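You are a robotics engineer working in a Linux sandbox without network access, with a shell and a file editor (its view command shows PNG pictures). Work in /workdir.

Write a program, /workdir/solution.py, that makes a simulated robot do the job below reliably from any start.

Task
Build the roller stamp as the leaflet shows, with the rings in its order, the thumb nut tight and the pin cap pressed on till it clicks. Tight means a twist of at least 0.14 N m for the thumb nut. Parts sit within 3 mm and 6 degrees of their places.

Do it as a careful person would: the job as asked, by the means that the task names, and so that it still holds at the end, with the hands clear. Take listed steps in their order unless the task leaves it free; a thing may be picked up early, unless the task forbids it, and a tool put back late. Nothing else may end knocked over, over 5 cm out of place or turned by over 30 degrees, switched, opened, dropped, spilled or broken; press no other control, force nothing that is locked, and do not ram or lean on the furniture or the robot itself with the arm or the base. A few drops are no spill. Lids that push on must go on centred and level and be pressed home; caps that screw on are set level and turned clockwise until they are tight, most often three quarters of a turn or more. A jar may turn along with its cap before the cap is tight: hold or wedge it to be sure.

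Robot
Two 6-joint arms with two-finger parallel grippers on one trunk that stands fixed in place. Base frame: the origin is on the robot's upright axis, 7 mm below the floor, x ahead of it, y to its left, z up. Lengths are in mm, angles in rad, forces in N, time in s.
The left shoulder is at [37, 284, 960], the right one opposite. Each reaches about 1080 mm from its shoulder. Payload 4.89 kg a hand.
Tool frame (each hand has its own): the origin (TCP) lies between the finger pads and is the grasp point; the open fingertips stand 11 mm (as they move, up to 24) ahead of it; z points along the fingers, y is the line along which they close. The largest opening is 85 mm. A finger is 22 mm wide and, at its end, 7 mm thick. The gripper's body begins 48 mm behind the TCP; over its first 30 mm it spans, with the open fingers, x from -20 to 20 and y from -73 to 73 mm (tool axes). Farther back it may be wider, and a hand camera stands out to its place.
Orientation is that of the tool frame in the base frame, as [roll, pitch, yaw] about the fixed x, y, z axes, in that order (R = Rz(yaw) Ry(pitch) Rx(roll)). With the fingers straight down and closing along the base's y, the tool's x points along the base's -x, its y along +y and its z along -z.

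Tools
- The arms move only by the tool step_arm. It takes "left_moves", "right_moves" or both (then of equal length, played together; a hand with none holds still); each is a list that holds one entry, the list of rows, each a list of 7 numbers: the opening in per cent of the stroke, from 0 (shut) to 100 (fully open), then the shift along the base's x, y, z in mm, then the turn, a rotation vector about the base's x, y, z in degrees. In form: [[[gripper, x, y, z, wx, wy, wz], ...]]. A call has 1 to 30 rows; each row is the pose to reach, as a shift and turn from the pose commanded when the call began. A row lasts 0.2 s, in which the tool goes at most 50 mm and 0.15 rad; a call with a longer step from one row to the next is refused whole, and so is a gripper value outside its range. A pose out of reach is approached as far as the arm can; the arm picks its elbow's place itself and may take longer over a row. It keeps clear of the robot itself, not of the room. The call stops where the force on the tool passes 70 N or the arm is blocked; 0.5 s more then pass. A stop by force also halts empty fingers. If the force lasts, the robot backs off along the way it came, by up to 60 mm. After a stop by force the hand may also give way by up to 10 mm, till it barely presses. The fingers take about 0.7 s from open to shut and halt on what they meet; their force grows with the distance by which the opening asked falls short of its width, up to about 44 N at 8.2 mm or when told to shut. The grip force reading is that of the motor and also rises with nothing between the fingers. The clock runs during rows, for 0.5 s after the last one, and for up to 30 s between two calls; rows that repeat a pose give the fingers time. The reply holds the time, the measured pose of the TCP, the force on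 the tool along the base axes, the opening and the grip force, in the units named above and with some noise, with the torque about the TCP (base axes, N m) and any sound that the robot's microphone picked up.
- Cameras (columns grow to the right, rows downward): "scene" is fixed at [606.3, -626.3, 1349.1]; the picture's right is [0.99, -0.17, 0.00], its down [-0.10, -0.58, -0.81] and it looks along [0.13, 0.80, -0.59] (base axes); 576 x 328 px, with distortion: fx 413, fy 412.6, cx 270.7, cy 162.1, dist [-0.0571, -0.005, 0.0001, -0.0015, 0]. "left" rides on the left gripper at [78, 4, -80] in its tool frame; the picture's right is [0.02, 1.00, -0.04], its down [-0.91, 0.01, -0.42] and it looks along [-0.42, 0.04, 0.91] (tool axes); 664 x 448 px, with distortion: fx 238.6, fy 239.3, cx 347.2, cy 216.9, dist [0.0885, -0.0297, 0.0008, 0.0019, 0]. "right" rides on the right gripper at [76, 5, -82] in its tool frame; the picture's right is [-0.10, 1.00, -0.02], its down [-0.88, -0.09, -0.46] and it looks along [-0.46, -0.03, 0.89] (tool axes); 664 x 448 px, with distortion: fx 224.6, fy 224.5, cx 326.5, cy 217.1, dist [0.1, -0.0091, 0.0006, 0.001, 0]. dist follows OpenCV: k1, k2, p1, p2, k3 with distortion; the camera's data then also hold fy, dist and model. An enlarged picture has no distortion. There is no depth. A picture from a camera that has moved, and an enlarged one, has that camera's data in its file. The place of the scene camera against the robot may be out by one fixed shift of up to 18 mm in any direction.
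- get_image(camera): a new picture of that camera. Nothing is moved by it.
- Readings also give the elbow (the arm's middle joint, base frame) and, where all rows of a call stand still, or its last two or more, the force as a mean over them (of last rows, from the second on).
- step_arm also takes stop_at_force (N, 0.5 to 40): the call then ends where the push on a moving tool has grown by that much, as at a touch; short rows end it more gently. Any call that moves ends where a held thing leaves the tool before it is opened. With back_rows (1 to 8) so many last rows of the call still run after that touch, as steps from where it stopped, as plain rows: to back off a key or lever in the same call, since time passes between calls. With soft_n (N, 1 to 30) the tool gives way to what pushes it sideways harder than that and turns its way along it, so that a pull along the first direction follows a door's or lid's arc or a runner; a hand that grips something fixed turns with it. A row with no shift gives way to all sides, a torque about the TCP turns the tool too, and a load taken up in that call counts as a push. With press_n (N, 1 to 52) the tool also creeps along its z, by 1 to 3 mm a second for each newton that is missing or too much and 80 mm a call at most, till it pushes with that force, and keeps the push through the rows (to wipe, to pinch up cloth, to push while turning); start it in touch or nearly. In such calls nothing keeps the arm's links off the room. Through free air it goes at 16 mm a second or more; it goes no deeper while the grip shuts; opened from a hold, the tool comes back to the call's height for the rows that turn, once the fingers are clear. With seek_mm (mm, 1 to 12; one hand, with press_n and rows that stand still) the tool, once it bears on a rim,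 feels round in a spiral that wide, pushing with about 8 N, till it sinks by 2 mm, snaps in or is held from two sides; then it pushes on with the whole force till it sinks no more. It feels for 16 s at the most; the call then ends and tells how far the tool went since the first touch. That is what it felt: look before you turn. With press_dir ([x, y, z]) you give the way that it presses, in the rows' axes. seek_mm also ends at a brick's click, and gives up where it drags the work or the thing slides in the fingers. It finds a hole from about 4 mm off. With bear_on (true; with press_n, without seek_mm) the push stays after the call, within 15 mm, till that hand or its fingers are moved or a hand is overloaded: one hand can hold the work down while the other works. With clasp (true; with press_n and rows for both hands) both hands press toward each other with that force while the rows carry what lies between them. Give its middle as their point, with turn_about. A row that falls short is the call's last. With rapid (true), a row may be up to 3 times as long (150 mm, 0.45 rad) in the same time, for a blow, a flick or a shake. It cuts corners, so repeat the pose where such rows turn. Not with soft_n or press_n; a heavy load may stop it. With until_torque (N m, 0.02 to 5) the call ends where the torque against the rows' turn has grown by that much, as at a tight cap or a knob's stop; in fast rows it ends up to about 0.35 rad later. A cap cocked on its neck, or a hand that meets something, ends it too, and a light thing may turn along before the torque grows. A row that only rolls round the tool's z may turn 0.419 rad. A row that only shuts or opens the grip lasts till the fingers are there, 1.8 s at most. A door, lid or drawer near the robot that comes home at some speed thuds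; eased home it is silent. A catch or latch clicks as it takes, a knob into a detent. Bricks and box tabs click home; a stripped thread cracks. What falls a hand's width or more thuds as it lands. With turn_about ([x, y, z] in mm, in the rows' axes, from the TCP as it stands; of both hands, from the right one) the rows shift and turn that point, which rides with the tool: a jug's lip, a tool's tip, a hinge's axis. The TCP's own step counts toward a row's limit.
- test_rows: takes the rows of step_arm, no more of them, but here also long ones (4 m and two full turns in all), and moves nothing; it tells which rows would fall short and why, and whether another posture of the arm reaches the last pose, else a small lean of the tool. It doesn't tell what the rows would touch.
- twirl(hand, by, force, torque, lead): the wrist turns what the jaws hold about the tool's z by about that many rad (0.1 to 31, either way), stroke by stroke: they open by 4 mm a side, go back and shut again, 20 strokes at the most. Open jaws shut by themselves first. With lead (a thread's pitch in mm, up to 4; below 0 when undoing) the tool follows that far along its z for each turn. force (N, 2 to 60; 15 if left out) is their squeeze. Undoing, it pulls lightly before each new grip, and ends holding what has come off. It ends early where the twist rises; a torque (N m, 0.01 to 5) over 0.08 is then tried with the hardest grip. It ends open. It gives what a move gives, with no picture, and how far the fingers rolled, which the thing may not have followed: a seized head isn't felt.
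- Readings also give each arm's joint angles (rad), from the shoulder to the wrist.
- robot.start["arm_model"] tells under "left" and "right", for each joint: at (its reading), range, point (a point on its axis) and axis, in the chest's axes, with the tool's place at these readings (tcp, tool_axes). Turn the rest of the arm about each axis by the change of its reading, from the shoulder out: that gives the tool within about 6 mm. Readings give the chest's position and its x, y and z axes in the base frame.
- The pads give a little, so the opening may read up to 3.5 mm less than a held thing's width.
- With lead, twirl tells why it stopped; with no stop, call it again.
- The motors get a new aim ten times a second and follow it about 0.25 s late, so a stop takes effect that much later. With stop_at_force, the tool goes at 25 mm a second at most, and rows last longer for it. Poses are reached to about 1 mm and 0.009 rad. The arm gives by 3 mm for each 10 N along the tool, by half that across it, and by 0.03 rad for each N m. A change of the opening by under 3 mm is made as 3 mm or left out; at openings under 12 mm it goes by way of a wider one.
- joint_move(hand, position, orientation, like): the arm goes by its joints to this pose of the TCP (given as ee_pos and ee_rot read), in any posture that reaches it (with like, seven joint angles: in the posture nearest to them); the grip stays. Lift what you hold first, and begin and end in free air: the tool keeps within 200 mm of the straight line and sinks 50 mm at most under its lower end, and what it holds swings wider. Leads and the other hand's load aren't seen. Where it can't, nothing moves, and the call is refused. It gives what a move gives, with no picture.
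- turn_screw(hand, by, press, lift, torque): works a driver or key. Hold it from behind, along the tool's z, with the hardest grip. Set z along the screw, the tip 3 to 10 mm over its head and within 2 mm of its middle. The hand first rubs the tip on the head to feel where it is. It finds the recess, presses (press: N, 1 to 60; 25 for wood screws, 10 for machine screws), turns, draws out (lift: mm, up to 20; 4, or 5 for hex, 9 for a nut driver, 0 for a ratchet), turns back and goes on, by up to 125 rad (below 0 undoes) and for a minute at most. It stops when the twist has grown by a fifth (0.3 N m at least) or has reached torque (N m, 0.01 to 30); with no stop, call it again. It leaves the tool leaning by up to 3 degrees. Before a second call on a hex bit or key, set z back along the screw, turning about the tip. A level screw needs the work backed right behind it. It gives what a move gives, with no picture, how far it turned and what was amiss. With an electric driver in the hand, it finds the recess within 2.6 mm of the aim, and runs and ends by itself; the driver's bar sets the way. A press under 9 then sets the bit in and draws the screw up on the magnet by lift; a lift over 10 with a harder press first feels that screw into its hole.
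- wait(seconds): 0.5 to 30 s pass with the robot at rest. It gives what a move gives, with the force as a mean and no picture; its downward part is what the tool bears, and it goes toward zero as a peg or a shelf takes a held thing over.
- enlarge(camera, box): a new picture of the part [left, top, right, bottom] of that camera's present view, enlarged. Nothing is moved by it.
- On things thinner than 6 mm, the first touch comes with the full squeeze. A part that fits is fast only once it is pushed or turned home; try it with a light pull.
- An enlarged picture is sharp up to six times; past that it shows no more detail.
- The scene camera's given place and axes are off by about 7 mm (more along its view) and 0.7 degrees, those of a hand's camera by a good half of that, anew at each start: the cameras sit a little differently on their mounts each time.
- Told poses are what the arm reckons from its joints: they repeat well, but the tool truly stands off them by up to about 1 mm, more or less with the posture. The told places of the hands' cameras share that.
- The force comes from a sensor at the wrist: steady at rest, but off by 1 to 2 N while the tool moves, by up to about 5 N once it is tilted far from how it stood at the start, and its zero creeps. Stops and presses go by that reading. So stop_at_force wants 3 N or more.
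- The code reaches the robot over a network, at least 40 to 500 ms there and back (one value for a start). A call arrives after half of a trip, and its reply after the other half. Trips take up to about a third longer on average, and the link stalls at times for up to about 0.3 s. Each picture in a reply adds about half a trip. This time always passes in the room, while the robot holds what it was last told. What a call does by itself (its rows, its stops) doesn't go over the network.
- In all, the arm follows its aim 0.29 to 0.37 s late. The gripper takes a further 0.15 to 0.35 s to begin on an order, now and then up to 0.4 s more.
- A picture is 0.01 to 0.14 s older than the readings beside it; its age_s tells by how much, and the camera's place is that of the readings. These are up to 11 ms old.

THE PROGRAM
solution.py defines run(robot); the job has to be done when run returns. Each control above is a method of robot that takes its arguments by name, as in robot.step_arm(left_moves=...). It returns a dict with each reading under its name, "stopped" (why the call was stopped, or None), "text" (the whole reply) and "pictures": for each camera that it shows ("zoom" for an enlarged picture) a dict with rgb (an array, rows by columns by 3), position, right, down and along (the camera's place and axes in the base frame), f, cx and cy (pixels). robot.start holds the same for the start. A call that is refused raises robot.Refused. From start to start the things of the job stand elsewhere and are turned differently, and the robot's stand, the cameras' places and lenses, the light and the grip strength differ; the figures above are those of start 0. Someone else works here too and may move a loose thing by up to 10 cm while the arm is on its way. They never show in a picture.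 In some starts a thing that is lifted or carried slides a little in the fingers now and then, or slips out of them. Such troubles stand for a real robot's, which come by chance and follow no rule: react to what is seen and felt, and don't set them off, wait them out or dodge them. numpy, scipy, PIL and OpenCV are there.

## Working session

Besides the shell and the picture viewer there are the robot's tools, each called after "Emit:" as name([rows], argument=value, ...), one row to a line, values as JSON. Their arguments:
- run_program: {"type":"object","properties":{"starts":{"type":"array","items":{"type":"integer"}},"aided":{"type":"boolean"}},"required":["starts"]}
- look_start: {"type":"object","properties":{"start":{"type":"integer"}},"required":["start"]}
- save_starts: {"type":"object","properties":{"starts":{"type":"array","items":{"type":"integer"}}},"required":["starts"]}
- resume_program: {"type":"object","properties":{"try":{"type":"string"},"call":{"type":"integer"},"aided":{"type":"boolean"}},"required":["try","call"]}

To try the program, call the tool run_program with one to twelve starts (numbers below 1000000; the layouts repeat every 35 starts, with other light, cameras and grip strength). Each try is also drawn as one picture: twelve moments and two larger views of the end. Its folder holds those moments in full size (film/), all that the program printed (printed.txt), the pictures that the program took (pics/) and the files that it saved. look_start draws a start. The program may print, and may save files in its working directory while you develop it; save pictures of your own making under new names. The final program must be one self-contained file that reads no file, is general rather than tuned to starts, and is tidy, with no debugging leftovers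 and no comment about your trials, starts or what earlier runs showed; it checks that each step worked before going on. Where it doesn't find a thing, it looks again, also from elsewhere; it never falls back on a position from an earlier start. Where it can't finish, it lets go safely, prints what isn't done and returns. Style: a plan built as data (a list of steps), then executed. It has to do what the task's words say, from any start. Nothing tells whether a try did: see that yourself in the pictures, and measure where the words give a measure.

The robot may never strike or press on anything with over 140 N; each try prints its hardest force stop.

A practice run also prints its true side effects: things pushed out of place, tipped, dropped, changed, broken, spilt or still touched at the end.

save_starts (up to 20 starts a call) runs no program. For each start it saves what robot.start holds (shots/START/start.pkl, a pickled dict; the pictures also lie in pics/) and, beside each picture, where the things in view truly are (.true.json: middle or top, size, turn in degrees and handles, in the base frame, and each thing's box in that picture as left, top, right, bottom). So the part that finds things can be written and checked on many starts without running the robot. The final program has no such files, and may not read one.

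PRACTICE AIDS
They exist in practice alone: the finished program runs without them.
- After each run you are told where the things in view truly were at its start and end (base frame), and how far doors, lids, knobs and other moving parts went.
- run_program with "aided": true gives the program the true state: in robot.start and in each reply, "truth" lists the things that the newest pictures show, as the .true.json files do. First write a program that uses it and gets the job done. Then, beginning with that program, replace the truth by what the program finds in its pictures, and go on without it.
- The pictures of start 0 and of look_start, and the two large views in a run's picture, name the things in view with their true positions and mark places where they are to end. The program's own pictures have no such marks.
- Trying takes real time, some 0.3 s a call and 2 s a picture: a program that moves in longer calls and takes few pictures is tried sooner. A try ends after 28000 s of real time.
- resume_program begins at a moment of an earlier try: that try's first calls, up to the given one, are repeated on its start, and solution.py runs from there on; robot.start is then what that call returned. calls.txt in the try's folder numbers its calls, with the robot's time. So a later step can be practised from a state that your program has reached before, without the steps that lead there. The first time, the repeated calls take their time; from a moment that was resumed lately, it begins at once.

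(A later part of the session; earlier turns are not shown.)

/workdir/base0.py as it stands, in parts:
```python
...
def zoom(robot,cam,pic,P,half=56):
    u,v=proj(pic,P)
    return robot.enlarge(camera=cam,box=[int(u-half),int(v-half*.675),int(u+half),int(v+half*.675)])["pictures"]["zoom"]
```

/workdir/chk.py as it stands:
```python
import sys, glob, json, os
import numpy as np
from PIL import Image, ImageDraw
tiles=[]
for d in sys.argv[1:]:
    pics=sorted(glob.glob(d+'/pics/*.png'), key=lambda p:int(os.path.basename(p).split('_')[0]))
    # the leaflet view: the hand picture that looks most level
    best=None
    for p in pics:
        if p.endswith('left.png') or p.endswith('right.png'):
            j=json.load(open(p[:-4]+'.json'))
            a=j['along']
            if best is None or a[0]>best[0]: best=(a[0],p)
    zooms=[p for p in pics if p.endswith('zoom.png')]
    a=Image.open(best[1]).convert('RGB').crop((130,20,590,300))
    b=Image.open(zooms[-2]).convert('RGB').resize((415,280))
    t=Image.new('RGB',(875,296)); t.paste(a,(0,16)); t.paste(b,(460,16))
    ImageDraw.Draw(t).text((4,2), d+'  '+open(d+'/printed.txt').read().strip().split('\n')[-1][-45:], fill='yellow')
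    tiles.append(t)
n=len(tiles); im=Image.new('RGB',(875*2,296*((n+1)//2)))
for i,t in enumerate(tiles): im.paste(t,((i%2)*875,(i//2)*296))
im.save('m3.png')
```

Emit:
run_program(starts=[20014,30010,40021,50033,60009,70020,80032,90008,100019,110030,120006,130017], aided=false)

```text
start 20014: the program ran to its end; ended at 708 s after 404 calls; force stops 0; side effects: none; picture: runs/040_start20014/film.png
truly, at the start (base frame, mm): roller stamp handle middle [835.0, 48.0, 771.0], turned 173.0 degrees; roller hub middle [794.0, -42.0, 757.0], turned 158.0 degrees; blue bone ring middle [881.0, 183.0, 737.0], turned -169.0 degrees; red heart ring middle [705.0, 98.0, 737.0], turned 80.0 degrees; yellow paw ring middle [770.0, -120.0, 737.0], turned 8.0 degrees; green dot ring middle [799.0, 180.0, 737.0], turned -120.0 degrees; side disc middle [682.0, -158.0, 736.0], turned -20.0 degrees; ink roller middle [625.0, 4.0, 758.0], turned -93.0 degrees; thumb nut middle [848.0, -99.0, 739.0], turned -151.0 degrees; pin cap middle [644.0, 182.0, 739.0], turned -59.0 degrees; battery lamp middle [676.0, 275.0, 767.0], turned -23.0 degrees; light box lid middle [811.0, 303.0, 746.0], turned -105.0 degrees; light box case middle [807.0, 466.0, 777.0], turned -90.0 degrees; yellow baby t-shirt middle [811.0, -401.0, 754.0], its own corners (two of the hem, then the upper outer ends) [[784.0, -448.0, 733.0], [753.0, -388.0, 733.0], [782.0, -353.0, 732.0], [878.0, -479.0, 732.0]], the middle of its top edge [803.0, -372.0, 761.0], 28% lying open
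truly, at the end (base frame, mm): roller stamp handle middle [703.0, -28.0, 771.0], turned 60.0 degrees; roller hub middle [720.0, 0.0, 765.0], turned 119.0 degrees; blue bone ring middle [720.0, 0.0, 750.0], turned 119.0 degrees; red heart ring middle [720.0, 0.0, 761.0], turned 119.0 degrees; yellow paw ring middle [720.0, 0.0, 773.0], turned -1.0 degrees; green dot ring middle [720.0, 0.0, 784.0], turned 119.0 degrees; side disc middle [719.0, 0.0, 794.0], turned 33.0 degrees; ink roller middle [740.0, 34.0, 766.0], turned -62.0 degrees; thumb nut middle [720.0, 0.0, 807.0], turned -101.0 degrees; pin cap middle [740.0, 34.0, 800.0], turned -151.0 degrees; battery lamp middle [676.0, 275.0, 767.0], turned -23.0 degrees; light box case middle [807.0, 466.0, 777.0], turned -90.0 degrees; yellow baby t-shirt middle [811.0, -401.0, 754.0], its own corners (two of the hem, then the upper outer ends) [[784.0, -448.0, 733.0], [753.0, -388.0, 733.0], [782.0, -353.0, 732.0], [878.0, -479.0, 732.0]], the middle of its top edge [803.0, -372.0, 761.0], 28% lying open; light box lid middle [811.0, 303.0, 746.0], turned -105.0 degrees
The thumb nut took a twist of 0.19 N m.
The roller stamp is built, with its rings in the order blue, red, yellow, green.

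start 30010: the program ran to its end; ended at 832 s after 413 calls; force stops 0; side effects: none; picture: runs/040_start30010/film.png
truly, at the start (base frame, mm): roller stamp handle middle [832.0, -150.0, 783.0], turned 176.0 degrees; roller hub middle [645.0, -291.0, 769.0], turned -90.0 degrees; blue bone ring middle [637.0, -84.0, 749.0], turned 30.0 degrees; red heart ring middle [944.0, -2.0, 749.0], turned -47.0 degrees; yellow paw ring middle [846.0, -31.0, 749.0], turned -161.0 degrees; green dot ring middle [722.0, 76.0, 749.0], turned -124.0 degrees; side disc middle [825.0, -315.0, 747.0], turned -162.0 degrees; ink roller middle [711.0, -235.0, 770.0], turned 73.0 degrees; thumb nut middle [766.0, 138.0, 750.0], turned -120.0 degrees; pin cap middle [692.0, -61.0, 750.0], turned -3.0 degrees; battery lamp middle [770.0, 216.0, 777.0], turned -73.0 degrees; yellow baby t-shirt middle [783.0, -552.0, 765.0], its own corners (two of the hem, then the upper outer ends) [[750.0, -596.0, 744.0], [727.0, -533.0, 744.0], [760.0, -501.0, 744.0], [840.0, -638.0, 744.0]], the middle of its top edge [779.0, -523.0, 773.0], 28% lying open; light box lid middle [876.0, 135.0, 757.0], turned -92.0 degrees
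truly, at the end (base frame, mm): roller stamp handle middle [755.0, -64.0, 783.0], turned 100.0 degrees; blue bone ring middle [750.0, -31.0, 762.0], turned 119.0 degrees; red heart ring middle [750.0, -31.0, 773.0], turned -1.0 degrees; yellow paw ring middle [750.0, -31.0, 785.0], turned 119.0 degrees; green dot ring middle [750.0, -31.0, 797.0], turned -121.0 degrees; side disc middle [750.0, -31.0, 807.0], turned -82.0 degrees; ink roller middle [743.0, 8.0, 778.0], turned 179.0 degrees; thumb nut middle [750.0, -31.0, 820.0], turned -179.0 degrees; pin cap middle [743.0, 9.0, 813.0], turned 63.0 degrees; battery lamp middle [770.0, 216.0, 777.0], turned -73.0 degrees; yellow baby t-shirt middle [783.0, -552.0, 765.0], its own corners (two of the hem, then the upper outer ends) [[750.0, -596.0, 744.0], [727.0, -533.0, 744.0], [760.0, -501.0, 744.0], [840.0, -638.0, 744.0]], the middle of its top edge [779.0, -523.0, 773.0], 28% lying open; white diffuser middle [868.0, 464.0, 787.0], turned -97.0 degrees; brown dog layer middle [896.0, 460.0, 787.0], turned -97.0 degrees; panel rack middle [882.0, 462.0, 752.0], turned -97.0 degrees
The thumb nut took a twist of 0.24 N m.
The roller stamp is built, with its rings in the order blue, red, yellow, green.

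start 40021: the program ran to its end; ended at 721 s after 406 calls; force stops 0; side effects: none; picture: runs/040_start40021/film.png
truly, at the start (base frame, mm): roller stamp handle middle [939.0, -153.0, 781.0], turned -98.0 degrees; roller hub middle [790.0, -135.0, 768.0], turned -20.0 degrees; red heart ring middle [789.0, 59.0, 749.0], turned 133.0 degrees; green dot ring middle [765.0, -6.0, 749.0], turned 17.0 degrees; yellow paw ring middle [869.0, 77.0, 749.0], turned -80.0 degrees; blue bone ring middle [727.0, -95.0, 749.0], turned -106.0 degrees; side disc middle [812.0, -303.0, 748.0], turned 180.0 degrees; ink roller middle [700.0, -199.0, 769.0], turned -111.0 degrees; thumb nut middle [835.0, -22.0, 751.0], turned 138.0 degrees; pin cap middle [833.0, 168.0, 751.0], turned -174.0 degrees; battery lamp middle [791.0, 213.0, 782.0], turned -59.0 degrees
truly, at the end (base frame, mm): roller stamp handle middle [705.0, 16.0, 781.0], turned -88.0 degrees; roller hub middle [706.0, -15.0, 776.0], turned 17.0 degrees; red heart ring middle [706.0, -15.0, 761.0], turned 16.0 degrees; green dot ring middle [706.0, -15.0, 772.0], turned 77.0 degrees; yellow paw ring middle [706.0, -16.0, 783.0], turned -103.0 degrees; blue bone ring middle [706.0, -16.0, 794.0], turned 17.0 degrees; side disc middle [706.0, -15.0, 804.0], turned -118.0 degrees; ink roller middle [707.0, -52.0, 777.0], turned -20.0 degrees; thumb nut middle [706.0, -15.0, 816.0], turned 170.0 degrees; pin cap middle [707.0, -52.0, 809.0], turned 110.0 degrees; red kennel layer middle [775.0, 519.0, 792.0], turned -89.0 degrees; green grass layer middle [806.0, 519.0, 792.0], turned -89.0 degrees; battery lamp middle [791.0, 213.0, 782.0], turned -59.0 degrees; teal tree layer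 middle [837.0, 520.0, 792.0], turned -89.0 degrees; white diffuser middle [868.0, 520.0, 792.0], turned -89.0 degrees; yellow baby t-shirt middle [864.0, -502.0, 766.0], its own corners (two of the hem, then the upper outer ends) [[833.0, -547.0, 746.0], [807.0, -484.0, 746.0], [839.0, -452.0, 745.0], [924.0, -585.0, 745.0]], the middle of its top edge [859.0, -472.0, 774.0], 28% lying open
The thumb nut took a twist of 0.20 N m.
The roller stamp is built, with its rings in the order red, green, yellow, blue.

start 50033: the program ran to its end; ended at 2021 s after 727 calls; force stops 0; side effects: none; picture: runs/040_start50033/film.png
truly, at the start (base frame, mm): roller stamp handle middle [848.0, 26.0, 778.0], turned -178.0 degrees; roller hub middle [675.0, 199.0, 765.0], turned -119.0 degrees; blue bone ring middle [820.0, -164.0, 746.0], turned -179.0 degrees; red heart ring middle [676.0, 104.0, 746.0], turned -110.0 degrees; yellow paw ring middle [897.0, -183.0, 746.0], turned 174.0 degrees; green dot ring middle [774.0, 166.0, 746.0], turned 93.0 degrees; side disc middle [887.0, -66.0, 745.0], turned -53.0 degrees; ink roller middle [745.0, -274.0, 766.0], turned 2.0 degrees; thumb nut middle [637.0, -14.0, 748.0], turned -43.0 degrees; pin cap middle [816.0, 87.0, 748.0], turned -164.0 degrees; battery lamp middle [727.0, 375.0, 776.0], turned -41.0 degrees; yellow baby t-shirt middle [821.0, -399.0, 763.0], its own corners (two of the hem, then the upper outer ends) [[792.0, -446.0, 742.0], [763.0, -385.0, 742.0], [793.0, -351.0, 741.0], [885.0, -480.0, 742.0]], the middle of its top edge [814.0, -370.0, 770.0], 28% lying open; light box lid middle [832.0, 280.0, 755.0], turned -91.0 degrees; light box case middle [831.0, 451.0, 786.0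], turned -62.0 degrees
truly, at the end (base frame, mm): roller stamp handle middle [757.0, -18.0, 778.0], turned 100.0 degrees; blue bone ring middle [751.0, 12.0, 758.0], turned -91.0 degrees; red heart ring middle [751.0, 13.0, 769.0], turned -151.0 degrees; yellow paw ring middle [751.0, 13.0, 780.0], turned -91.0 degrees; green dot ring middle [751.0, 12.0, 791.0], turned -31.0 degrees; side disc middle [751.0, 12.0, 801.0], turned 10.0 degrees; ink roller middle [744.0, 50.0, 774.0], turned 107.0 degrees; thumb nut middle [751.0, 12.0, 813.0], turned 174.0 degrees; pin cap middle [744.0, 50.0, 807.0], turned 117.0 degrees; battery lamp middle [727.0, 375.0, 776.0], turned -41.0 degrees; yellow baby t-shirt middle [821.0, -399.0, 763.0], its own corners (two of the hem, then the upper outer ends) [[792.0, -446.0, 742.0], [763.0, -385.0, 742.0], [793.0, -351.0, 741.0], [885.0, -480.0, 742.0]], the middle of its top edge [814.0, -370.0, 770.0], 28% lying open; light box case middle [831.0, 451.0, 786.0], turned -62.0 degrees; light box lid middle [832.0, 280.0, 755.0], turned -91.0 degrees
The thumb nut took a twist of 0.24 N m.
Setback in the step 'set the pin cap on the pin': something is in the way of taking the pin cap.
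Setback in the step 'set the pin cap on the pin': something is in the way of taking the pin cap.
Setback in the step 'set the pin cap on the pin': something is in the way of taking the pin cap.
The roller stamp is built, with its rings in the order blue, red, yellow, green.

start 60009: the program ran to its end; ended at 740 s after 408 calls; force stops 0; side effects: none; picture: runs/040_start60009/film.png
truly, at the start (base frame, mm): roller stamp handle middle [856.0, -20.0, 779.0], turned 149.0 degrees; roller hub middle [709.0, 130.0, 765.0], turned 36.0 degrees; green dot ring middle [901.0, -147.0, 747.0], turned 124.0 degrees; red heart ring middle [687.0, 42.0, 747.0], turned -120.0 degrees; yellow paw ring middle [716.0, -57.0, 747.0], turned -27.0 degrees; blue bone ring middle [817.0, -153.0, 747.0], turned 174.0 degrees; side disc middle [802.0, 109.0, 745.0], turned 88.0 degrees; ink roller middle [737.0, -241.0, 766.0], turned -143.0 degrees; thumb nut middle [728.0, -123.0, 748.0], turned 71.0 degrees; pin cap middle [903.0, 130.0, 748.0], turned 114.0 degrees; battery lamp middle [684.0, 211.0, 776.0], turned -75.0 degrees
truly, at the end (base frame, mm): roller stamp handle middle [660.0, -151.0, 779.0], turned 89.0 degrees; green dot ring middle [661.0, -121.0, 759.0], turned -179.0 degrees; red heart ring middle [660.0, -121.0, 770.0], turned -180.0 degrees; yellow paw ring middle [660.0, -121.0, 781.0], turned 0.0 degrees; blue bone ring middle [660.0, -120.0, 792.0], turned -120.0 degrees; side disc middle [660.0, -120.0, 801.0], turned 89.0 degrees; ink roller middle [661.0, -82.0, 774.0], turned -50.0 degrees; thumb nut middle [661.0, -120.0, 814.0], turned 79.0 degrees; pin cap middle [661.0, -83.0, 807.0], turned -137.0 degrees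; battery lamp middle [684.0, 211.0, 776.0], turned -75.0 degrees; yellow baby t-shirt middle [826.0, -496.0, 764.0], its own corners (two of the hem, then the upper outer ends) [[797.0, -542.0, 743.0], [769.0, -481.0, 743.0], [799.0, -447.0, 742.0], [890.0, -577.0, 742.0]], the middle of its top edge [820.0, -467.0, 771.0], 28% lying open; light box case middle [890.0, 387.0, 786.0], turned -88.0 degrees; clear pane middle [874.0, 542.0, 785.0], turned -83.0 degrees
The thumb nut took a twist of 0.24 N m.
The roller stamp is built, with its rings in the order green, red, yellow, blue.

start 70020: the program ran to its end; ended at 1234 s after 609 calls; force stops 0; side effects: none; picture: runs/040_start70020/film.png
truly, at the start (base frame, mm): roller stamp handle middle [725.0, -85.0, 778.0], turned -112.0 degrees; roller hub middle [756.0, 108.0, 763.0], turned 40.0 degrees; blue bone ring middle [826.0, -69.0, 743.0], turned 55.0 degrees; green dot ring middle [802.0, 195.0, 743.0], turned 87.0 degrees; yellow paw ring middle [875.0, 43.0, 743.0], turned -84.0 degrees; red heart ring middle [859.0, -140.0, 743.0], turned -108.0 degrees; side disc middle [733.0, -244.0, 741.0], turned 125.0 degrees; ink roller middle [955.0, -34.0, 764.0], turned -71.0 degrees; thumb nut middle [866.0, 98.0, 745.0], turned 126.0 degrees; pin cap middle [921.0, -63.0, 745.0], turned -124.0 degrees; battery lamp middle [789.0, 323.0, 772.0], turned -67.0 degrees; light box lid middle [925.0, 233.0, 752.0], turned -96.0 degrees
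truly, at the end (base frame, mm): roller stamp handle middle [711.0, -41.0, 778.0], turned -100.0 degrees; blue bone ring middle [705.0, -73.0, 756.0], turned 165.0 degrees; green dot ring middle [705.0, -73.0, 768.0], turned -15.0 degrees; yellow paw ring middle [705.0, -73.0, 780.0], turned -135.0 degrees; red heart ring middle [705.0, -73.0, 792.0], turned -75.0 degrees; side disc middle [705.0, -74.0, 802.0], turned 170.0 degrees; ink roller middle [698.0, -113.0, 773.0], turned -11.0 degrees; thumb nut middle [705.0, -74.0, 815.0], turned 60.0 degrees; pin cap middle [698.0, -114.0, 808.0], turned 109.0 degrees; battery lamp middle [789.0, 323.0, 772.0], turned -67.0 degrees; yellow baby t-shirt middle [833.0, -471.0, 759.0], its own corners (two of the hem, then the upper outer ends) [[801.0, -515.0, 739.0], [777.0, -453.0, 739.0], [809.0, -421.0, 738.0], [891.0, -556.0, 738.0]], the middle of its top edge [828.0, -442.0, 767.0], 28% lying open; red kennel layer middle [803.0, 568.0, 782.0], turned -96.0 degrees; green grass layer middle [831.0, 565.0, 782.0], turned -96.0 degrees; teal tree layer middle [860.0, 562.0, 782.0], turned -96.0 degrees
Setback in the step 'set the thumb nut on the thread': the thumb nut is no longer where it was.
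The thumb nut took a twist of 0.22 N m.
Setback in the step 'set the pin cap on the pin': the right hand was stopped: stopped in row 6 (right hand): the held thing left the tool; the commanded pose is now the measured one.
Setback in the step 'set the pin cap on the pin': the right hand was stopped: stopped in row 11 (right hand): the held thing left the tool; the commanded pose is now the measured one.
The roller stamp is built, with its rings in the order blue, green, yellow, red.

start 80032: the program ran to its end; ended at 986 s after 489 calls; force stops 0; side effects: none; picture: runs/040_start80032/film.png
truly, at the start (base frame, mm): roller stamp handle middle [783.0, 58.0, 779.0], turned -107.0 degrees; roller hub middle [854.0, -199.0, 765.0], turned -64.0 degrees; red heart ring middle [719.0, 187.0, 746.0], turned 90.0 degrees; blue bone ring middle [661.0, -173.0, 746.0], turned -53.0 degrees; yellow paw ring middle [646.0, 153.0, 746.0], turned 83.0 degrees; green dot ring middle [861.0, 115.0, 746.0], turned -15.0 degrees; side disc middle [727.0, -88.0, 744.0], turned -172.0 degrees; ink roller middle [699.0, 245.0, 766.0], turned -164.0 degrees; thumb nut middle [892.0, 1.0, 747.0], turned 51.0 degrees; pin cap middle [819.0, 173.0, 747.0], turned -11.0 degrees; battery lamp middle [666.0, 287.0, 778.0], turned -134.0 degrees; light box case middle [807.0, 452.0, 789.0], turned -90.0 degrees; red kennel layer middle [667.0, 616.0, 788.0], turned -91.0 degrees; green grass layer middle [698.0, 615.0, 788.0], turned -91.0 degrees; white diffuser middle [759.0, 614.0, 788.0], turned -91.0 degrees; teal tree layer middle [729.0, 615.0, 788.0], turned -91.0 degrees
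truly, at the end (base frame, mm): roller stamp handle middle [734.0, 42.0, 779.0], turned -59.0 degrees; roller hub middle [750.0, 15.0, 773.0], turned -119.0 degrees; red heart ring middle [750.0, 15.0, 758.0], turned -59.0 degrees; blue bone ring middle [750.0, 15.0, 769.0], turned -59.0 degrees; yellow paw ring middle [750.0, 15.0, 781.0], turned 61.0 degrees; green dot ring middle [750.0, 15.0, 792.0], turned -59.0 degrees; side disc middle [750.0, 15.0, 802.0], turned 143.0 degrees; ink roller middle [769.0, -19.0, 774.0], turned 171.0 degrees; thumb nut middle [750.0, 14.0, 814.0], turned 98.0 degrees; pin cap middle [770.0, -19.0, 807.0], turned -44.0 degrees; battery lamp middle [666.0, 287.0, 778.0], turned -134.0 degrees; red kennel layer middle [667.0, 616.0, 788.0], turned -91.0 degrees; green grass layer middle [698.0, 615.0, 788.0], turned -91.0 degrees; yellow baby t-shirt middle [802.0, -415.0, 762.0], its own corners (two of the hem, then the upper outer ends) [[774.0, -462.0, 742.0], [744.0, -401.0, 742.0], [773.0, -367.0, 741.0], [869.0, -493.0, 741.0]], the middle of its top edge [795.0, -385.0, 770.0], 28% lying open; light box case middle [807.0, 452.0, 789.0], turned -90.0 degrees; teal tree layer middle [729.0, 615.0, 788.0], turned -91.0 degrees
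Setback in the step 'put the hub on the axle': the hub is no longer where it was.
The thumb nut took a twist of 0.23 N m.
The roller stamp is built, with its rings in the order red, blue, yellow, green.

start 90008: the program ran to its end; ended at 743 s after 409 calls; force stops 0; side effects: none; picture: runs/040_start90008/film.png
truly, at the start (base frame, mm): roller stamp handle middle [768.0, 2.0, 780.0], turned -93.0 degrees; roller hub middle [852.0, 115.0, 766.0], turned 59.0 degrees; red heart ring middle [715.0, 156.0, 747.0], turned -35.0 degrees; green dot ring middle [782.0, -129.0, 747.0], turned 141.0 degrees; yellow paw ring middle [903.0, -70.0, 747.0], turned 48.0 degrees; blue bone ring middle [639.0, 55.0, 747.0], turned -89.0 degrees; side disc middle [804.0, -199.0, 746.0], turned 16.0 degrees; ink roller middle [636.0, -118.0, 767.0], turned -20.0 degrees; thumb nut middle [795.0, 182.0, 749.0], turned 97.0 degrees; pin cap middle [604.0, -41.0, 749.0], turned 130.0 degrees; yellow baby t-shirt middle [828.0, -393.0, 764.0], its own corners (two of the hem, then the upper outer ends) [[805.0, -442.0, 743.0], [770.0, -384.0, 743.0], [796.0, -347.0, 742.0], [901.0, -466.0, 743.0]], the middle of its top edge [819.0, -364.0, 771.0], 28% lying open; battery lamp middle [648.0, 284.0, 779.0], turned -93.0 degrees; light box case middle [739.0, 467.0, 790.0], turned -81.0 degrees; light box lid middle [807.0, 319.0, 757.0], turned -87.0 degrees; red kennel layer middle [590.0, 623.0, 789.0], turned -83.0 degrees; green grass layer middle [620.0, 626.0, 789.0], turned -83.0 degrees
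truly, at the end (base frame, mm): roller stamp handle middle [755.0, 16.0, 780.0], turned -99.0 degrees; roller hub middle [750.0, -15.0, 774.0], turned -30.0 degrees; red heart ring middle [750.0, -15.0, 759.0], turned -89.0 degrees; green dot ring middle [750.0, -15.0, 770.0], turned -150.0 degrees; yellow paw ring middle [750.0, -15.0, 782.0], turned 90.0 degrees; blue bone ring middle [750.0, -15.0, 793.0], turned -150.0 degrees; side disc middle [750.0, -14.0, 803.0], turned 72.0 degrees; ink roller middle [744.0, -52.0, 775.0], turned 41.0 degrees; thumb nut middle [750.0, -14.0, 815.0], turned -140.0 degrees; pin cap middle [744.0, -52.0, 808.0], turned -156.0 degrees; battery lamp middle [648.0, 284.0, 779.0], turned -93.0 degrees; light box case middle [739.0, 467.0, 790.0], turned -81.0 degrees; red kennel layer middle [590.0, 623.0, 789.0], turned -83.0 degrees; green grass layer middle [620.0, 626.0, 789.0], turned -83.0 degrees; teal tree layer middle [650.0, 630.0, 789.0], turned -83.0 degrees; white diffuser middle [680.0, 633.0, 789.0], turned -83.0 degrees
Setback in the step 'put ring 4 on the hub': the left hand was stopped: stopped in row 1 (left hand): the held thing left the tool; the commanded pose is now the measured one.
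The thumb nut took a twist of 0.23 N m.
The roller stamp is built, with its rings in the order red, green, yellow, blue.

start 100019: the program ran to its end; ended at 796 s after 423 calls; force stops 0; side effects: none; picture: runs/040_start100019/film.png
truly, at the start (base frame, mm): roller stamp handle middle [764.0, -36.0, 779.0], turned 168.0 degrees; roller hub middle [738.0, 96.0, 765.0], turned 60.0 degrees; red heart ring middle [758.0, -229.0, 746.0], turned 62.0 degrees; green dot ring middle [635.0, -59.0, 746.0], turned -120.0 degrees; yellow paw ring middle [784.0, -128.0, 746.0], turned -177.0 degrees; blue bone ring middle [870.0, 91.0, 746.0], turned 123.0 degrees; side disc middle [628.0, -140.0, 744.0], turned 27.0 degrees; ink roller middle [845.0, -140.0, 766.0], turned 101.0 degrees; thumb nut middle [722.0, 188.0, 747.0], turned -1.0 degrees; pin cap middle [632.0, 186.0, 747.0], turned -138.0 degrees; battery lamp middle [652.0, 277.0, 774.0], turned -49.0 degrees; light box lid middle [828.0, 231.0, 754.0], turned -89.0 degrees; light box case middle [806.0, 417.0, 784.0], turned -97.0 degrees; red kennel layer middle [764.0, 563.0, 783.0], turned -89.0 degrees; green grass layer middle [792.0, 564.0, 783.0], turned -89.0 degrees; teal tree layer middle [820.0, 565.0, 783.0], turned -89.0 degrees
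truly, at the end (base frame, mm): roller stamp handle middle [714.0, -64.0, 779.0], turned 80.0 degrees; roller hub middle [720.0, -32.0, 773.0], turned 60.0 degrees; red heart ring middle [720.0, -32.0, 758.0], turned 120.0 degrees; green dot ring middle [720.0, -32.0, 770.0], turned -60.0 degrees; yellow paw ring middle [720.0, -32.0, 781.0], turned -120.0 degrees; blue bone ring middle [720.0, -31.0, 793.0], turned 60.0 degrees; side disc middle [720.0, -32.0, 803.0], turned 57.0 degrees; ink roller middle [727.0, 7.0, 774.0], turned 161.0 degrees; thumb nut middle [720.0, -32.0, 816.0], turned 167.0 degrees; pin cap middle [727.0, 7.0, 809.0], turned 142.0 degrees; battery lamp middle [652.0, 277.0, 774.0], turned -49.0 degrees; yellow baby t-shirt middle [761.0, -448.0, 762.0], its own corners (two of the hem, then the upper outer ends) [[730.0, -493.0, 741.0], [705.0, -430.0, 741.0], [737.0, -398.0, 741.0], [821.0, -533.0, 741.0]], the middle of its top edge [757.0, -419.0, 770.0], 28% lying open; light box case middle [806.0, 417.0, 784.0], turned -97.0 degrees; light box lid middle [828.0, 231.0, 754.0], turned -89.0 degrees
Setback in the step 'put ring 1 on the hub': the red ring is no longer where it was.
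The thumb nut took a twist of 0.19 N m.
The roller stamp is built, with its rings in the order red, green, yellow, blue.

start 110030: the program ran to its end; ended at 959 s after 512 calls; force stops 0; side effects: none; picture: runs/040_start110030/film.png
truly, at the start (base frame, mm): roller stamp handle middle [864.0, 95.0, 770.0], turned 176.0 degrees; roller hub middle [967.0, 193.0, 756.0], turned -178.0 degrees; red heart ring middle [863.0, -21.0, 736.0], turned -122.0 degrees; green dot ring middle [809.0, -135.0, 736.0], turned -145.0 degrees; yellow paw ring middle [855.0, 255.0, 736.0], turned 59.0 degrees; blue bone ring middle [897.0, -86.0, 736.0], turned 51.0 degrees; side disc middle [730.0, 164.0, 735.0], turned 91.0 degrees; ink roller middle [775.0, 300.0, 757.0], turned 28.0 degrees; thumb nut middle [951.0, -12.0, 738.0], turned -2.0 degrees; pin cap middle [785.0, -10.0, 738.0], turned 6.0 degrees; battery lamp middle [720.0, 404.0, 767.0], turned -87.0 degrees
truly, at the end (base frame, mm): roller stamp handle middle [735.0, -2.0, 770.0], turned 90.0 degrees; red heart ring middle [735.0, 30.0, 749.0], turned 166.0 degrees; green dot ring middle [734.0, 30.0, 761.0], turned -74.0 degrees; yellow paw ring middle [734.0, 30.0, 772.0], turned 46.0 degrees; blue bone ring middle [734.0, 30.0, 784.0], turned 106.0 degrees; side disc middle [735.0, 30.0, 794.0], turned 36.0 degrees; ink roller middle [735.0, 70.0, 765.0], turned -87.0 degrees; thumb nut middle [735.0, 30.0, 807.0], turned -100.0 degrees; pin cap middle [735.0, 70.0, 800.0], turned -53.0 degrees; battery lamp middle [720.0, 404.0, 767.0], turned -87.0 degrees; red kennel layer middle [735.0, 688.0, 777.0], turned -86.0 degrees; light box lid middle [877.0, 383.0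, 746.0], turned -97.0 degrees
The thumb nut took a twist of 0.24 N m.
Setback in the step 'put the ink roller on the pin': the left hand was stopped: stopped in row 7 (left hand): the held thing left the tool; the commanded pose is now the measured one.
The roller stamp is built, with its rings in the order red, green, yellow, blue.

start 120006: the program ran to its end; ended at 968 s after 509 calls; force stops 0; side effects: none; picture: runs/040_start120006/film.png
truly, at the start (base frame, mm): roller stamp handle middle [778.0, -256.0, 776.0], turned 148.0 degrees; roller hub middle [882.0, 11.0, 762.0], turned 129.0 degrees; red heart ring middle [721.0, 130.0, 743.0], turned 71.0 degrees; green dot ring middle [793.0, 116.0, 743.0], turned -153.0 degrees; yellow paw ring middle [676.0, -5.0, 743.0], turned -172.0 degrees; blue bone ring middle [689.0, -71.0, 743.0], turned 109.0 degrees; side disc middle [846.0, -115.0, 742.0], turned 126.0 degrees; ink roller middle [665.0, -134.0, 763.0], turned -79.0 degrees; thumb nut middle [795.0, 39.0, 745.0], turned -45.0 degrees; pin cap middle [883.0, 147.0, 745.0], turned -3.0 degrees; battery lamp middle [623.0, 310.0, 773.0], turned -53.0 degrees; light box lid middle [760.0, 283.0, 753.0], turned -82.0 degrees; light box case middle [773.0, 441.0, 784.0], turned -78.0 degrees
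truly, at the end (base frame, mm): roller stamp handle middle [753.0, -44.0, 776.0], turned 94.0 degrees; roller hub middle [751.0, -13.0, 770.0], turned -168.0 degrees; red heart ring middle [751.0, -13.0, 755.0], turned 12.0 degrees; green dot ring middle [751.0, -13.0, 766.0], turned 72.0 degrees; yellow paw ring middle [750.0, -13.0, 778.0], turned 132.0 degrees; blue bone ring middle [751.0, -13.0, 789.0], turned 133.0 degrees; side disc middle [751.0, -13.0, 798.0], turned -179.0 degrees; ink roller middle [748.0, 24.0, 771.0], turned -133.0 degrees; thumb nut middle [751.0, -13.0, 810.0], turned -178.0 degrees; pin cap middle [748.0, 24.0, 804.0], turned -77.0 degrees; battery lamp middle [623.0, 310.0, 773.0], turned -53.0 degrees; light box case middle [773.0, 441.0, 784.0], turned -78.0 degrees; light box lid middle [760.0, 283.0, 753.0], turned -82.0 degrees; yellow baby t-shirt middle [822.0, -420.0, 760.0], its own corners (two of the hem, then the upper outer ends) [[796.0, -468.0, 739.0], [764.0, -408.0, 739.0], [791.0, -373.0, 739.0], [891.0, -497.0, 739.0]], the middle of its top edge [814.0, -391.0, 768.0], 28% lying open
Setback in the step 'put ring 2 on the hub': the left hand was stopped: stopped in row 7 (left hand): the held thing left the tool; the commanded pose is now the measured one.
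The thumb nut took a twist of 0.26 N m.
The roller stamp is built, with its rings in the order red, green, yellow, blue.

start 130017: the program ran to its end; ended at 1265 s after 661 calls; force stops 0; side effects: none; picture: runs/040_start130017/film.png
truly, at the start (base frame, mm): roller stamp handle middle [820.0, 87.0, 773.0], turned -69.0 degrees; roller hub middle [727.0, 94.0, 759.0], turned 83.0 degrees; blue bone ring middle [764.0, -69.0, 741.0], turned 168.0 degrees; red heart ring middle [707.0, 180.0, 741.0], turned -6.0 degrees; yellow paw ring middle [933.0, 55.0, 741.0], turned 168.0 degrees; green dot ring middle [840.0, -81.0, 741.0], turned 167.0 degrees; side disc middle [677.0, -62.0, 739.0], turned -86.0 degrees; ink roller middle [635.0, 135.0, 760.0], turned -11.0 degrees; thumb nut middle [647.0, 24.0, 742.0], turned 3.0 degrees; pin cap middle [672.0, 271.0, 742.0], turned -22.0 degrees; yellow baby t-shirt middle [867.0, -344.0, 757.0], its own corners (two of the hem, then the upper outer ends) [[844.0, -394.0, 737.0], [808.0, -337.0, 737.0], [833.0, -300.0, 736.0], [941.0, -416.0, 736.0]], the middle of its top edge [856.0, -316.0, 765.0], 28% lying open; battery lamp middle [683.0, 345.0, 771.0], turned -70.0 degrees
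truly, at the end (base frame, mm): roller stamp handle middle [784.0, 59.0, 773.0], turned -100.0 degrees; blue bone ring middle [779.0, 28.0, 753.0], turned 179.0 degrees; red heart ring middle [779.0, 28.0, 763.0], turned -61.0 degrees; yellow paw ring middle [779.0, 29.0, 774.0], turned 180.0 degrees; green dot ring middle [779.0, 28.0, 785.0], turned -120.0 degrees; side disc middle [779.0, 28.0, 795.0], turned -134.0 degrees; ink roller middle [773.0, -9.0, 768.0], turned -96.0 degrees; thumb nut middle [779.0, 29.0, 807.0], turned 46.0 degrees; pin cap middle [773.0, -8.0, 800.0], turned -144.0 degrees; battery lamp middle [683.0, 345.0, 771.0], turned -70.0 degrees; light box lid middle [793.0, 347.0, 750.0], turned -82.0 degrees; light box case middle [809.0, 527.0, 781.0], turned -60.0 degrees; yellow baby t-shirt middle [867.0, -344.0, 757.0], its own corners (two of the hem, then the upper outer ends) [[844.0, -394.0, 737.0], [808.0, -337.0, 737.0], [833.0, -300.0, 736.0], [941.0, -416.0, 736.0]], the middle of its top edge [856.0, -316.0, 765.0], 28% lying open
Setback in the step 'put the hub on the axle': the hub is no longer where it was.
Setback in the step 'put ring 3 on the hub': the left hand was stopped: stopped in row 5 (left hand): the held thing left the tool; the commanded pose is now the measured one.
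The thumb nut took a twist of 0.22 N m.
Setback in the step 'put the ink roller on the pin': the left hand was stopped: stopped in row 5 (left hand): the held thing left the tool; the commanded pose is now the measured one.
Setback in the step 'put the ink roller on the pin': the ink roller is no longer where it was.
The roller stamp is built, with its rings in the order blue, red, yellow, green.
```

```bash
cd /workdir && python - <<'EOF'
import glob,json,os,numpy as np
from PIL import Image, ImageDraw
d='runs/040_start50033'
fs=sorted(glob.glob(d+'/pics/*zoom.png'),key=lambda p:int(os.path.basename(p).split('_')[0]))
fs=fs[-62:]
im=Image.new('RGB',(200*9,135*7))
for i,f in enumerate(fs):
    t=Image.open(f).convert('RGB').resize((200,135)); ImageDraw.Draw(t).text((4,4),os.path.basename(f)[:3],fill='yellow'); im.paste(t,((i%9)*200,(i//9)*135))
im.save('m4.png')
EOF
sed -i 's/^n=len(tiles).*/n=len(tiles); tiles=[t.resize((600,203)) for t in tiles]; im=Image.new("RGB",(1800,203*((n+2)\/\/3)))/; s/^for i,t in enumerate(tiles).*/for i,t in enumerate(tiles): im.paste(t,((i%3)*600,(i\/\/3)*203))/' chk.py; python chk.py runs/040_*
```

```text
(no output)
```

View /workdir/m4.png

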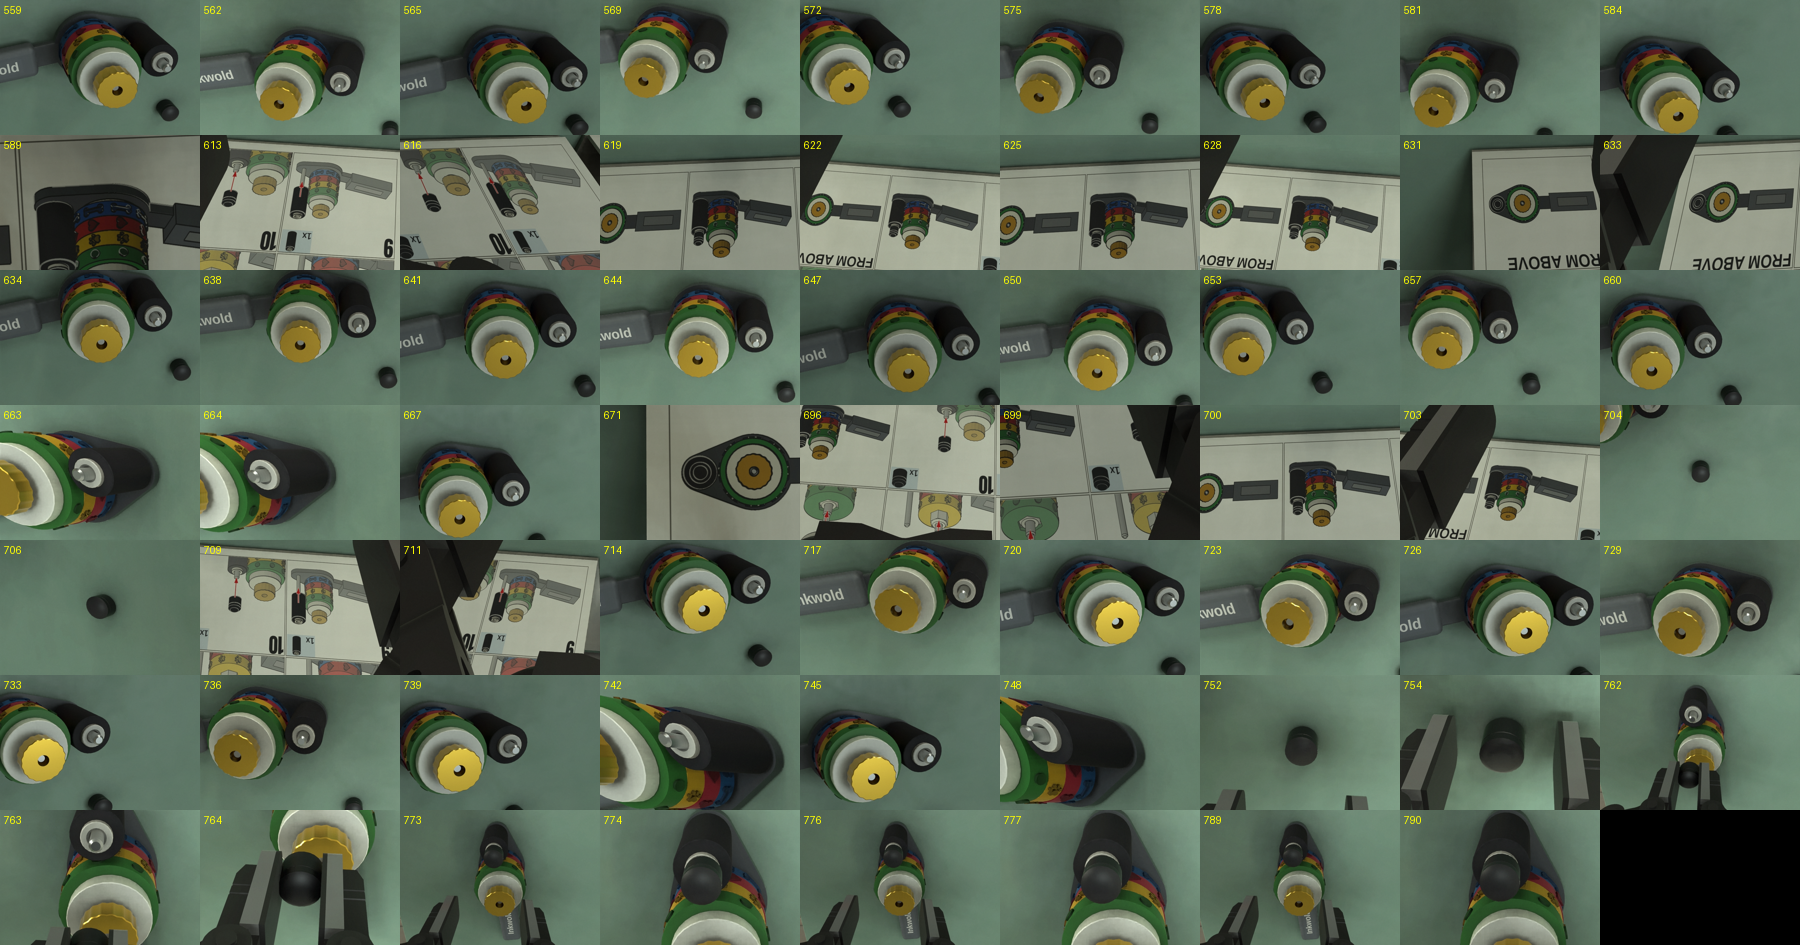

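View /workdir/m3.png

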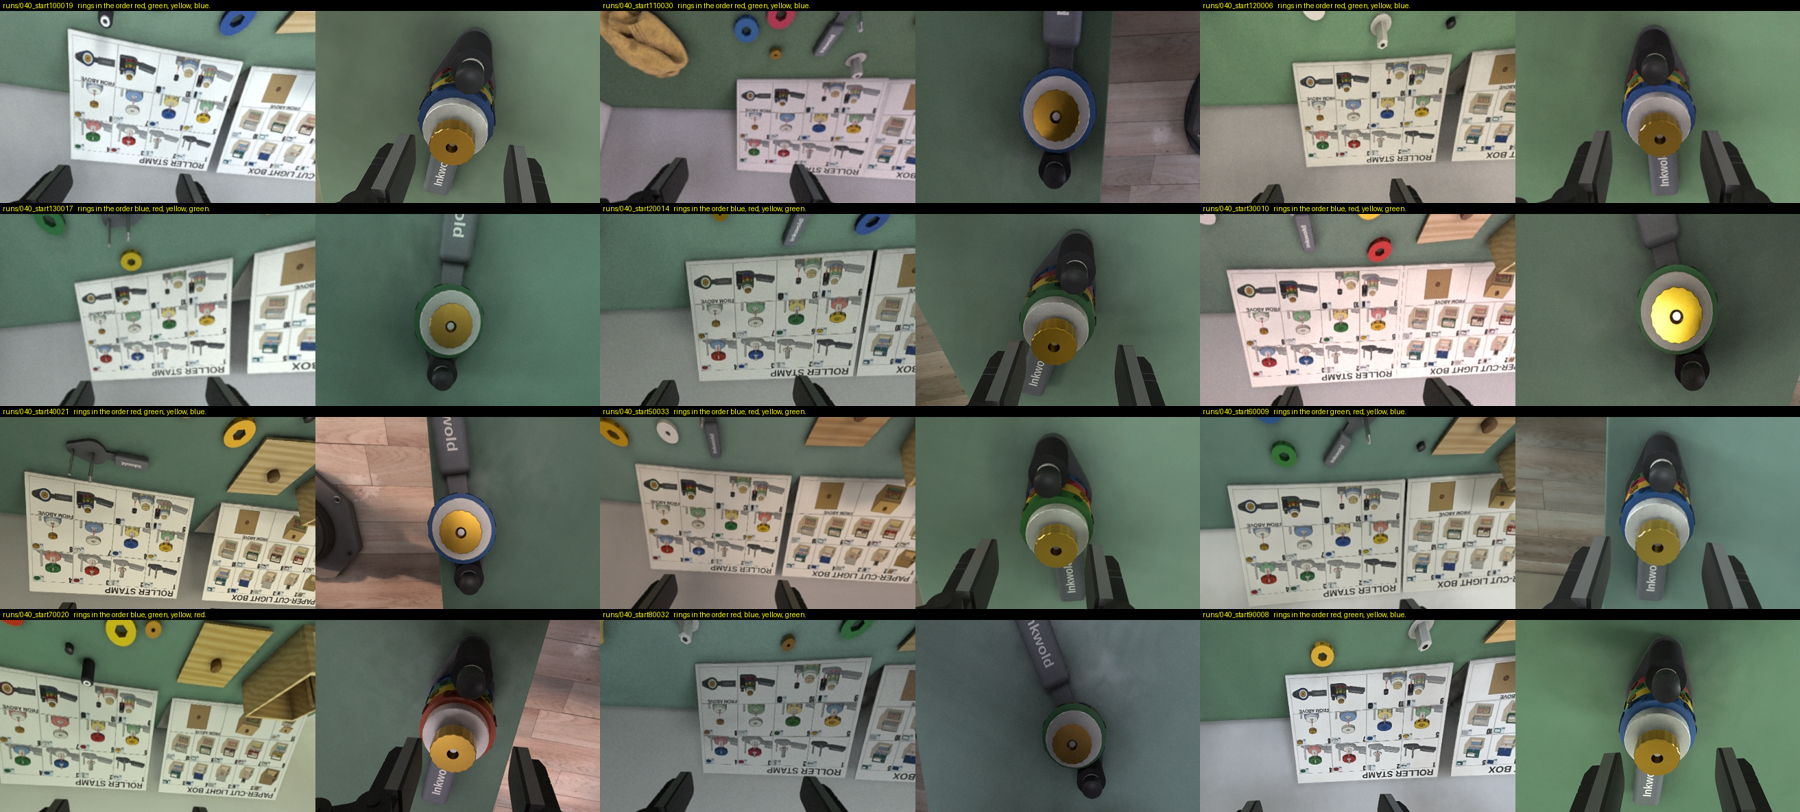

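Emit:
save_starts(starts=[50033,212,215,227,231,239,243,1050,2101,3153,4204,5256,7358,8409,9460,10511,11562,12613,20014,30010])

```text
shots/50033: start.pkl, pics/000_scene.true.json, pics/000_right.true.json, pics/000_left.true.json
shots/212: start.pkl, pics/000_scene.true.json, pics/000_right.true.json, pics/000_left.true.json
shots/215: start.pkl, pics/000_scene.true.json, pics/000_right.true.json, pics/000_left.true.json
shots/227: start.pkl, pics/000_scene.true.json, pics/000_right.true.json, pics/000_left.true.json
shots/231: start.pkl, pics/000_scene.true.json, pics/000_right.true.json, pics/000_left.true.json
shots/239: start.pkl, pics/000_scene.true.json, pics/000_right.true.json, pics/000_left.true.json
shots/243: start.pkl, pics/000_scene.true.json, pics/000_right.true.json, pics/000_left.true.json
shots/1050: start.pkl, pics/000_scene.true.json, pics/000_right.true.json, pics/000_left.true.json
shots/2101: start.pkl, pics/000_scene.true.json, pics/000_right.true.json, pics/000_left.true.json
shots/3153: start.pkl, pics/000_scene.true.json, pics/000_right.true.json, pics/000_left.true.json
shots/4204: start.pkl, pics/000_scene.true.json, pics/000_right.true.json, pics/000_left.true.json
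shots/5256: start.pkl, pics/000_scene.true.json, pics/000_right.true.json, pics/000_left.true.json
shots/7358: start.pkl, pics/000_scene.true.json, pics/000_right.true.json, pics/000_left.true.json
shots/8409: start.pkl, pics/000_scene.true.json, pics/000_right.true.json, pics/000_left.true.json
shots/9460: start.pkl, pics/000_scene.true.json, pics/000_right.true.json, pics/000_left.true.json
shots/10511: start.pkl, pics/000_scene.true.json, pics/000_right.true.json, pics/000_left.true.json
shots/11562: start.pkl, pics/000_scene.true.json, pics/000_right.true.json, pics/000_left.true.json
shots/12613: start.pkl, pics/000_scene.true.json, pics/000_right.true.json, pics/000_left.true.json
shots/20014: start.pkl, pics/000_scene.true.json, pics/000_right.true.json, pics/000_left.true.json
shots/30010: start.pkl, pics/000_scene.true.json, pics/000_right.true.json, pics/000_left.true.json
```

Emit:
save_starts(starts=[40021,60009,70020,80032,90008,100019,110030,120006,130017])

```text
shots/40021: start.pkl, pics/000_scene.true.json, pics/000_right.true.json, pics/000_left.true.json
shots/60009: start.pkl, pics/000_scene.true.json, pics/000_right.true.json, pics/000_left.true.json
shots/70020: start.pkl, pics/000_scene.true.json, pics/000_right.true.json, pics/000_left.true.json
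shots/80032: start.pkl, pics/000_scene.true.json, pics/000_right.true.json, pics/000_left.true.json
shots/90008: start.pkl, pics/000_scene.true.json, pics/000_right.true.json, pics/000_left.true.json
shots/100019: start.pkl, pics/000_scene.true.json, pics/000_right.true.json, pics/000_left.true.json
shots/110030: start.pkl, pics/000_scene.true.json, pics/000_right.true.json, pics/000_left.true.json
shots/120006: start.pkl, pics/000_scene.true.json, pics/000_right.true.json, pics/000_left.true.json
shots/130017: start.pkl, pics/000_scene.true.json, pics/000_right.true.json, pics/000_left.true.json
```

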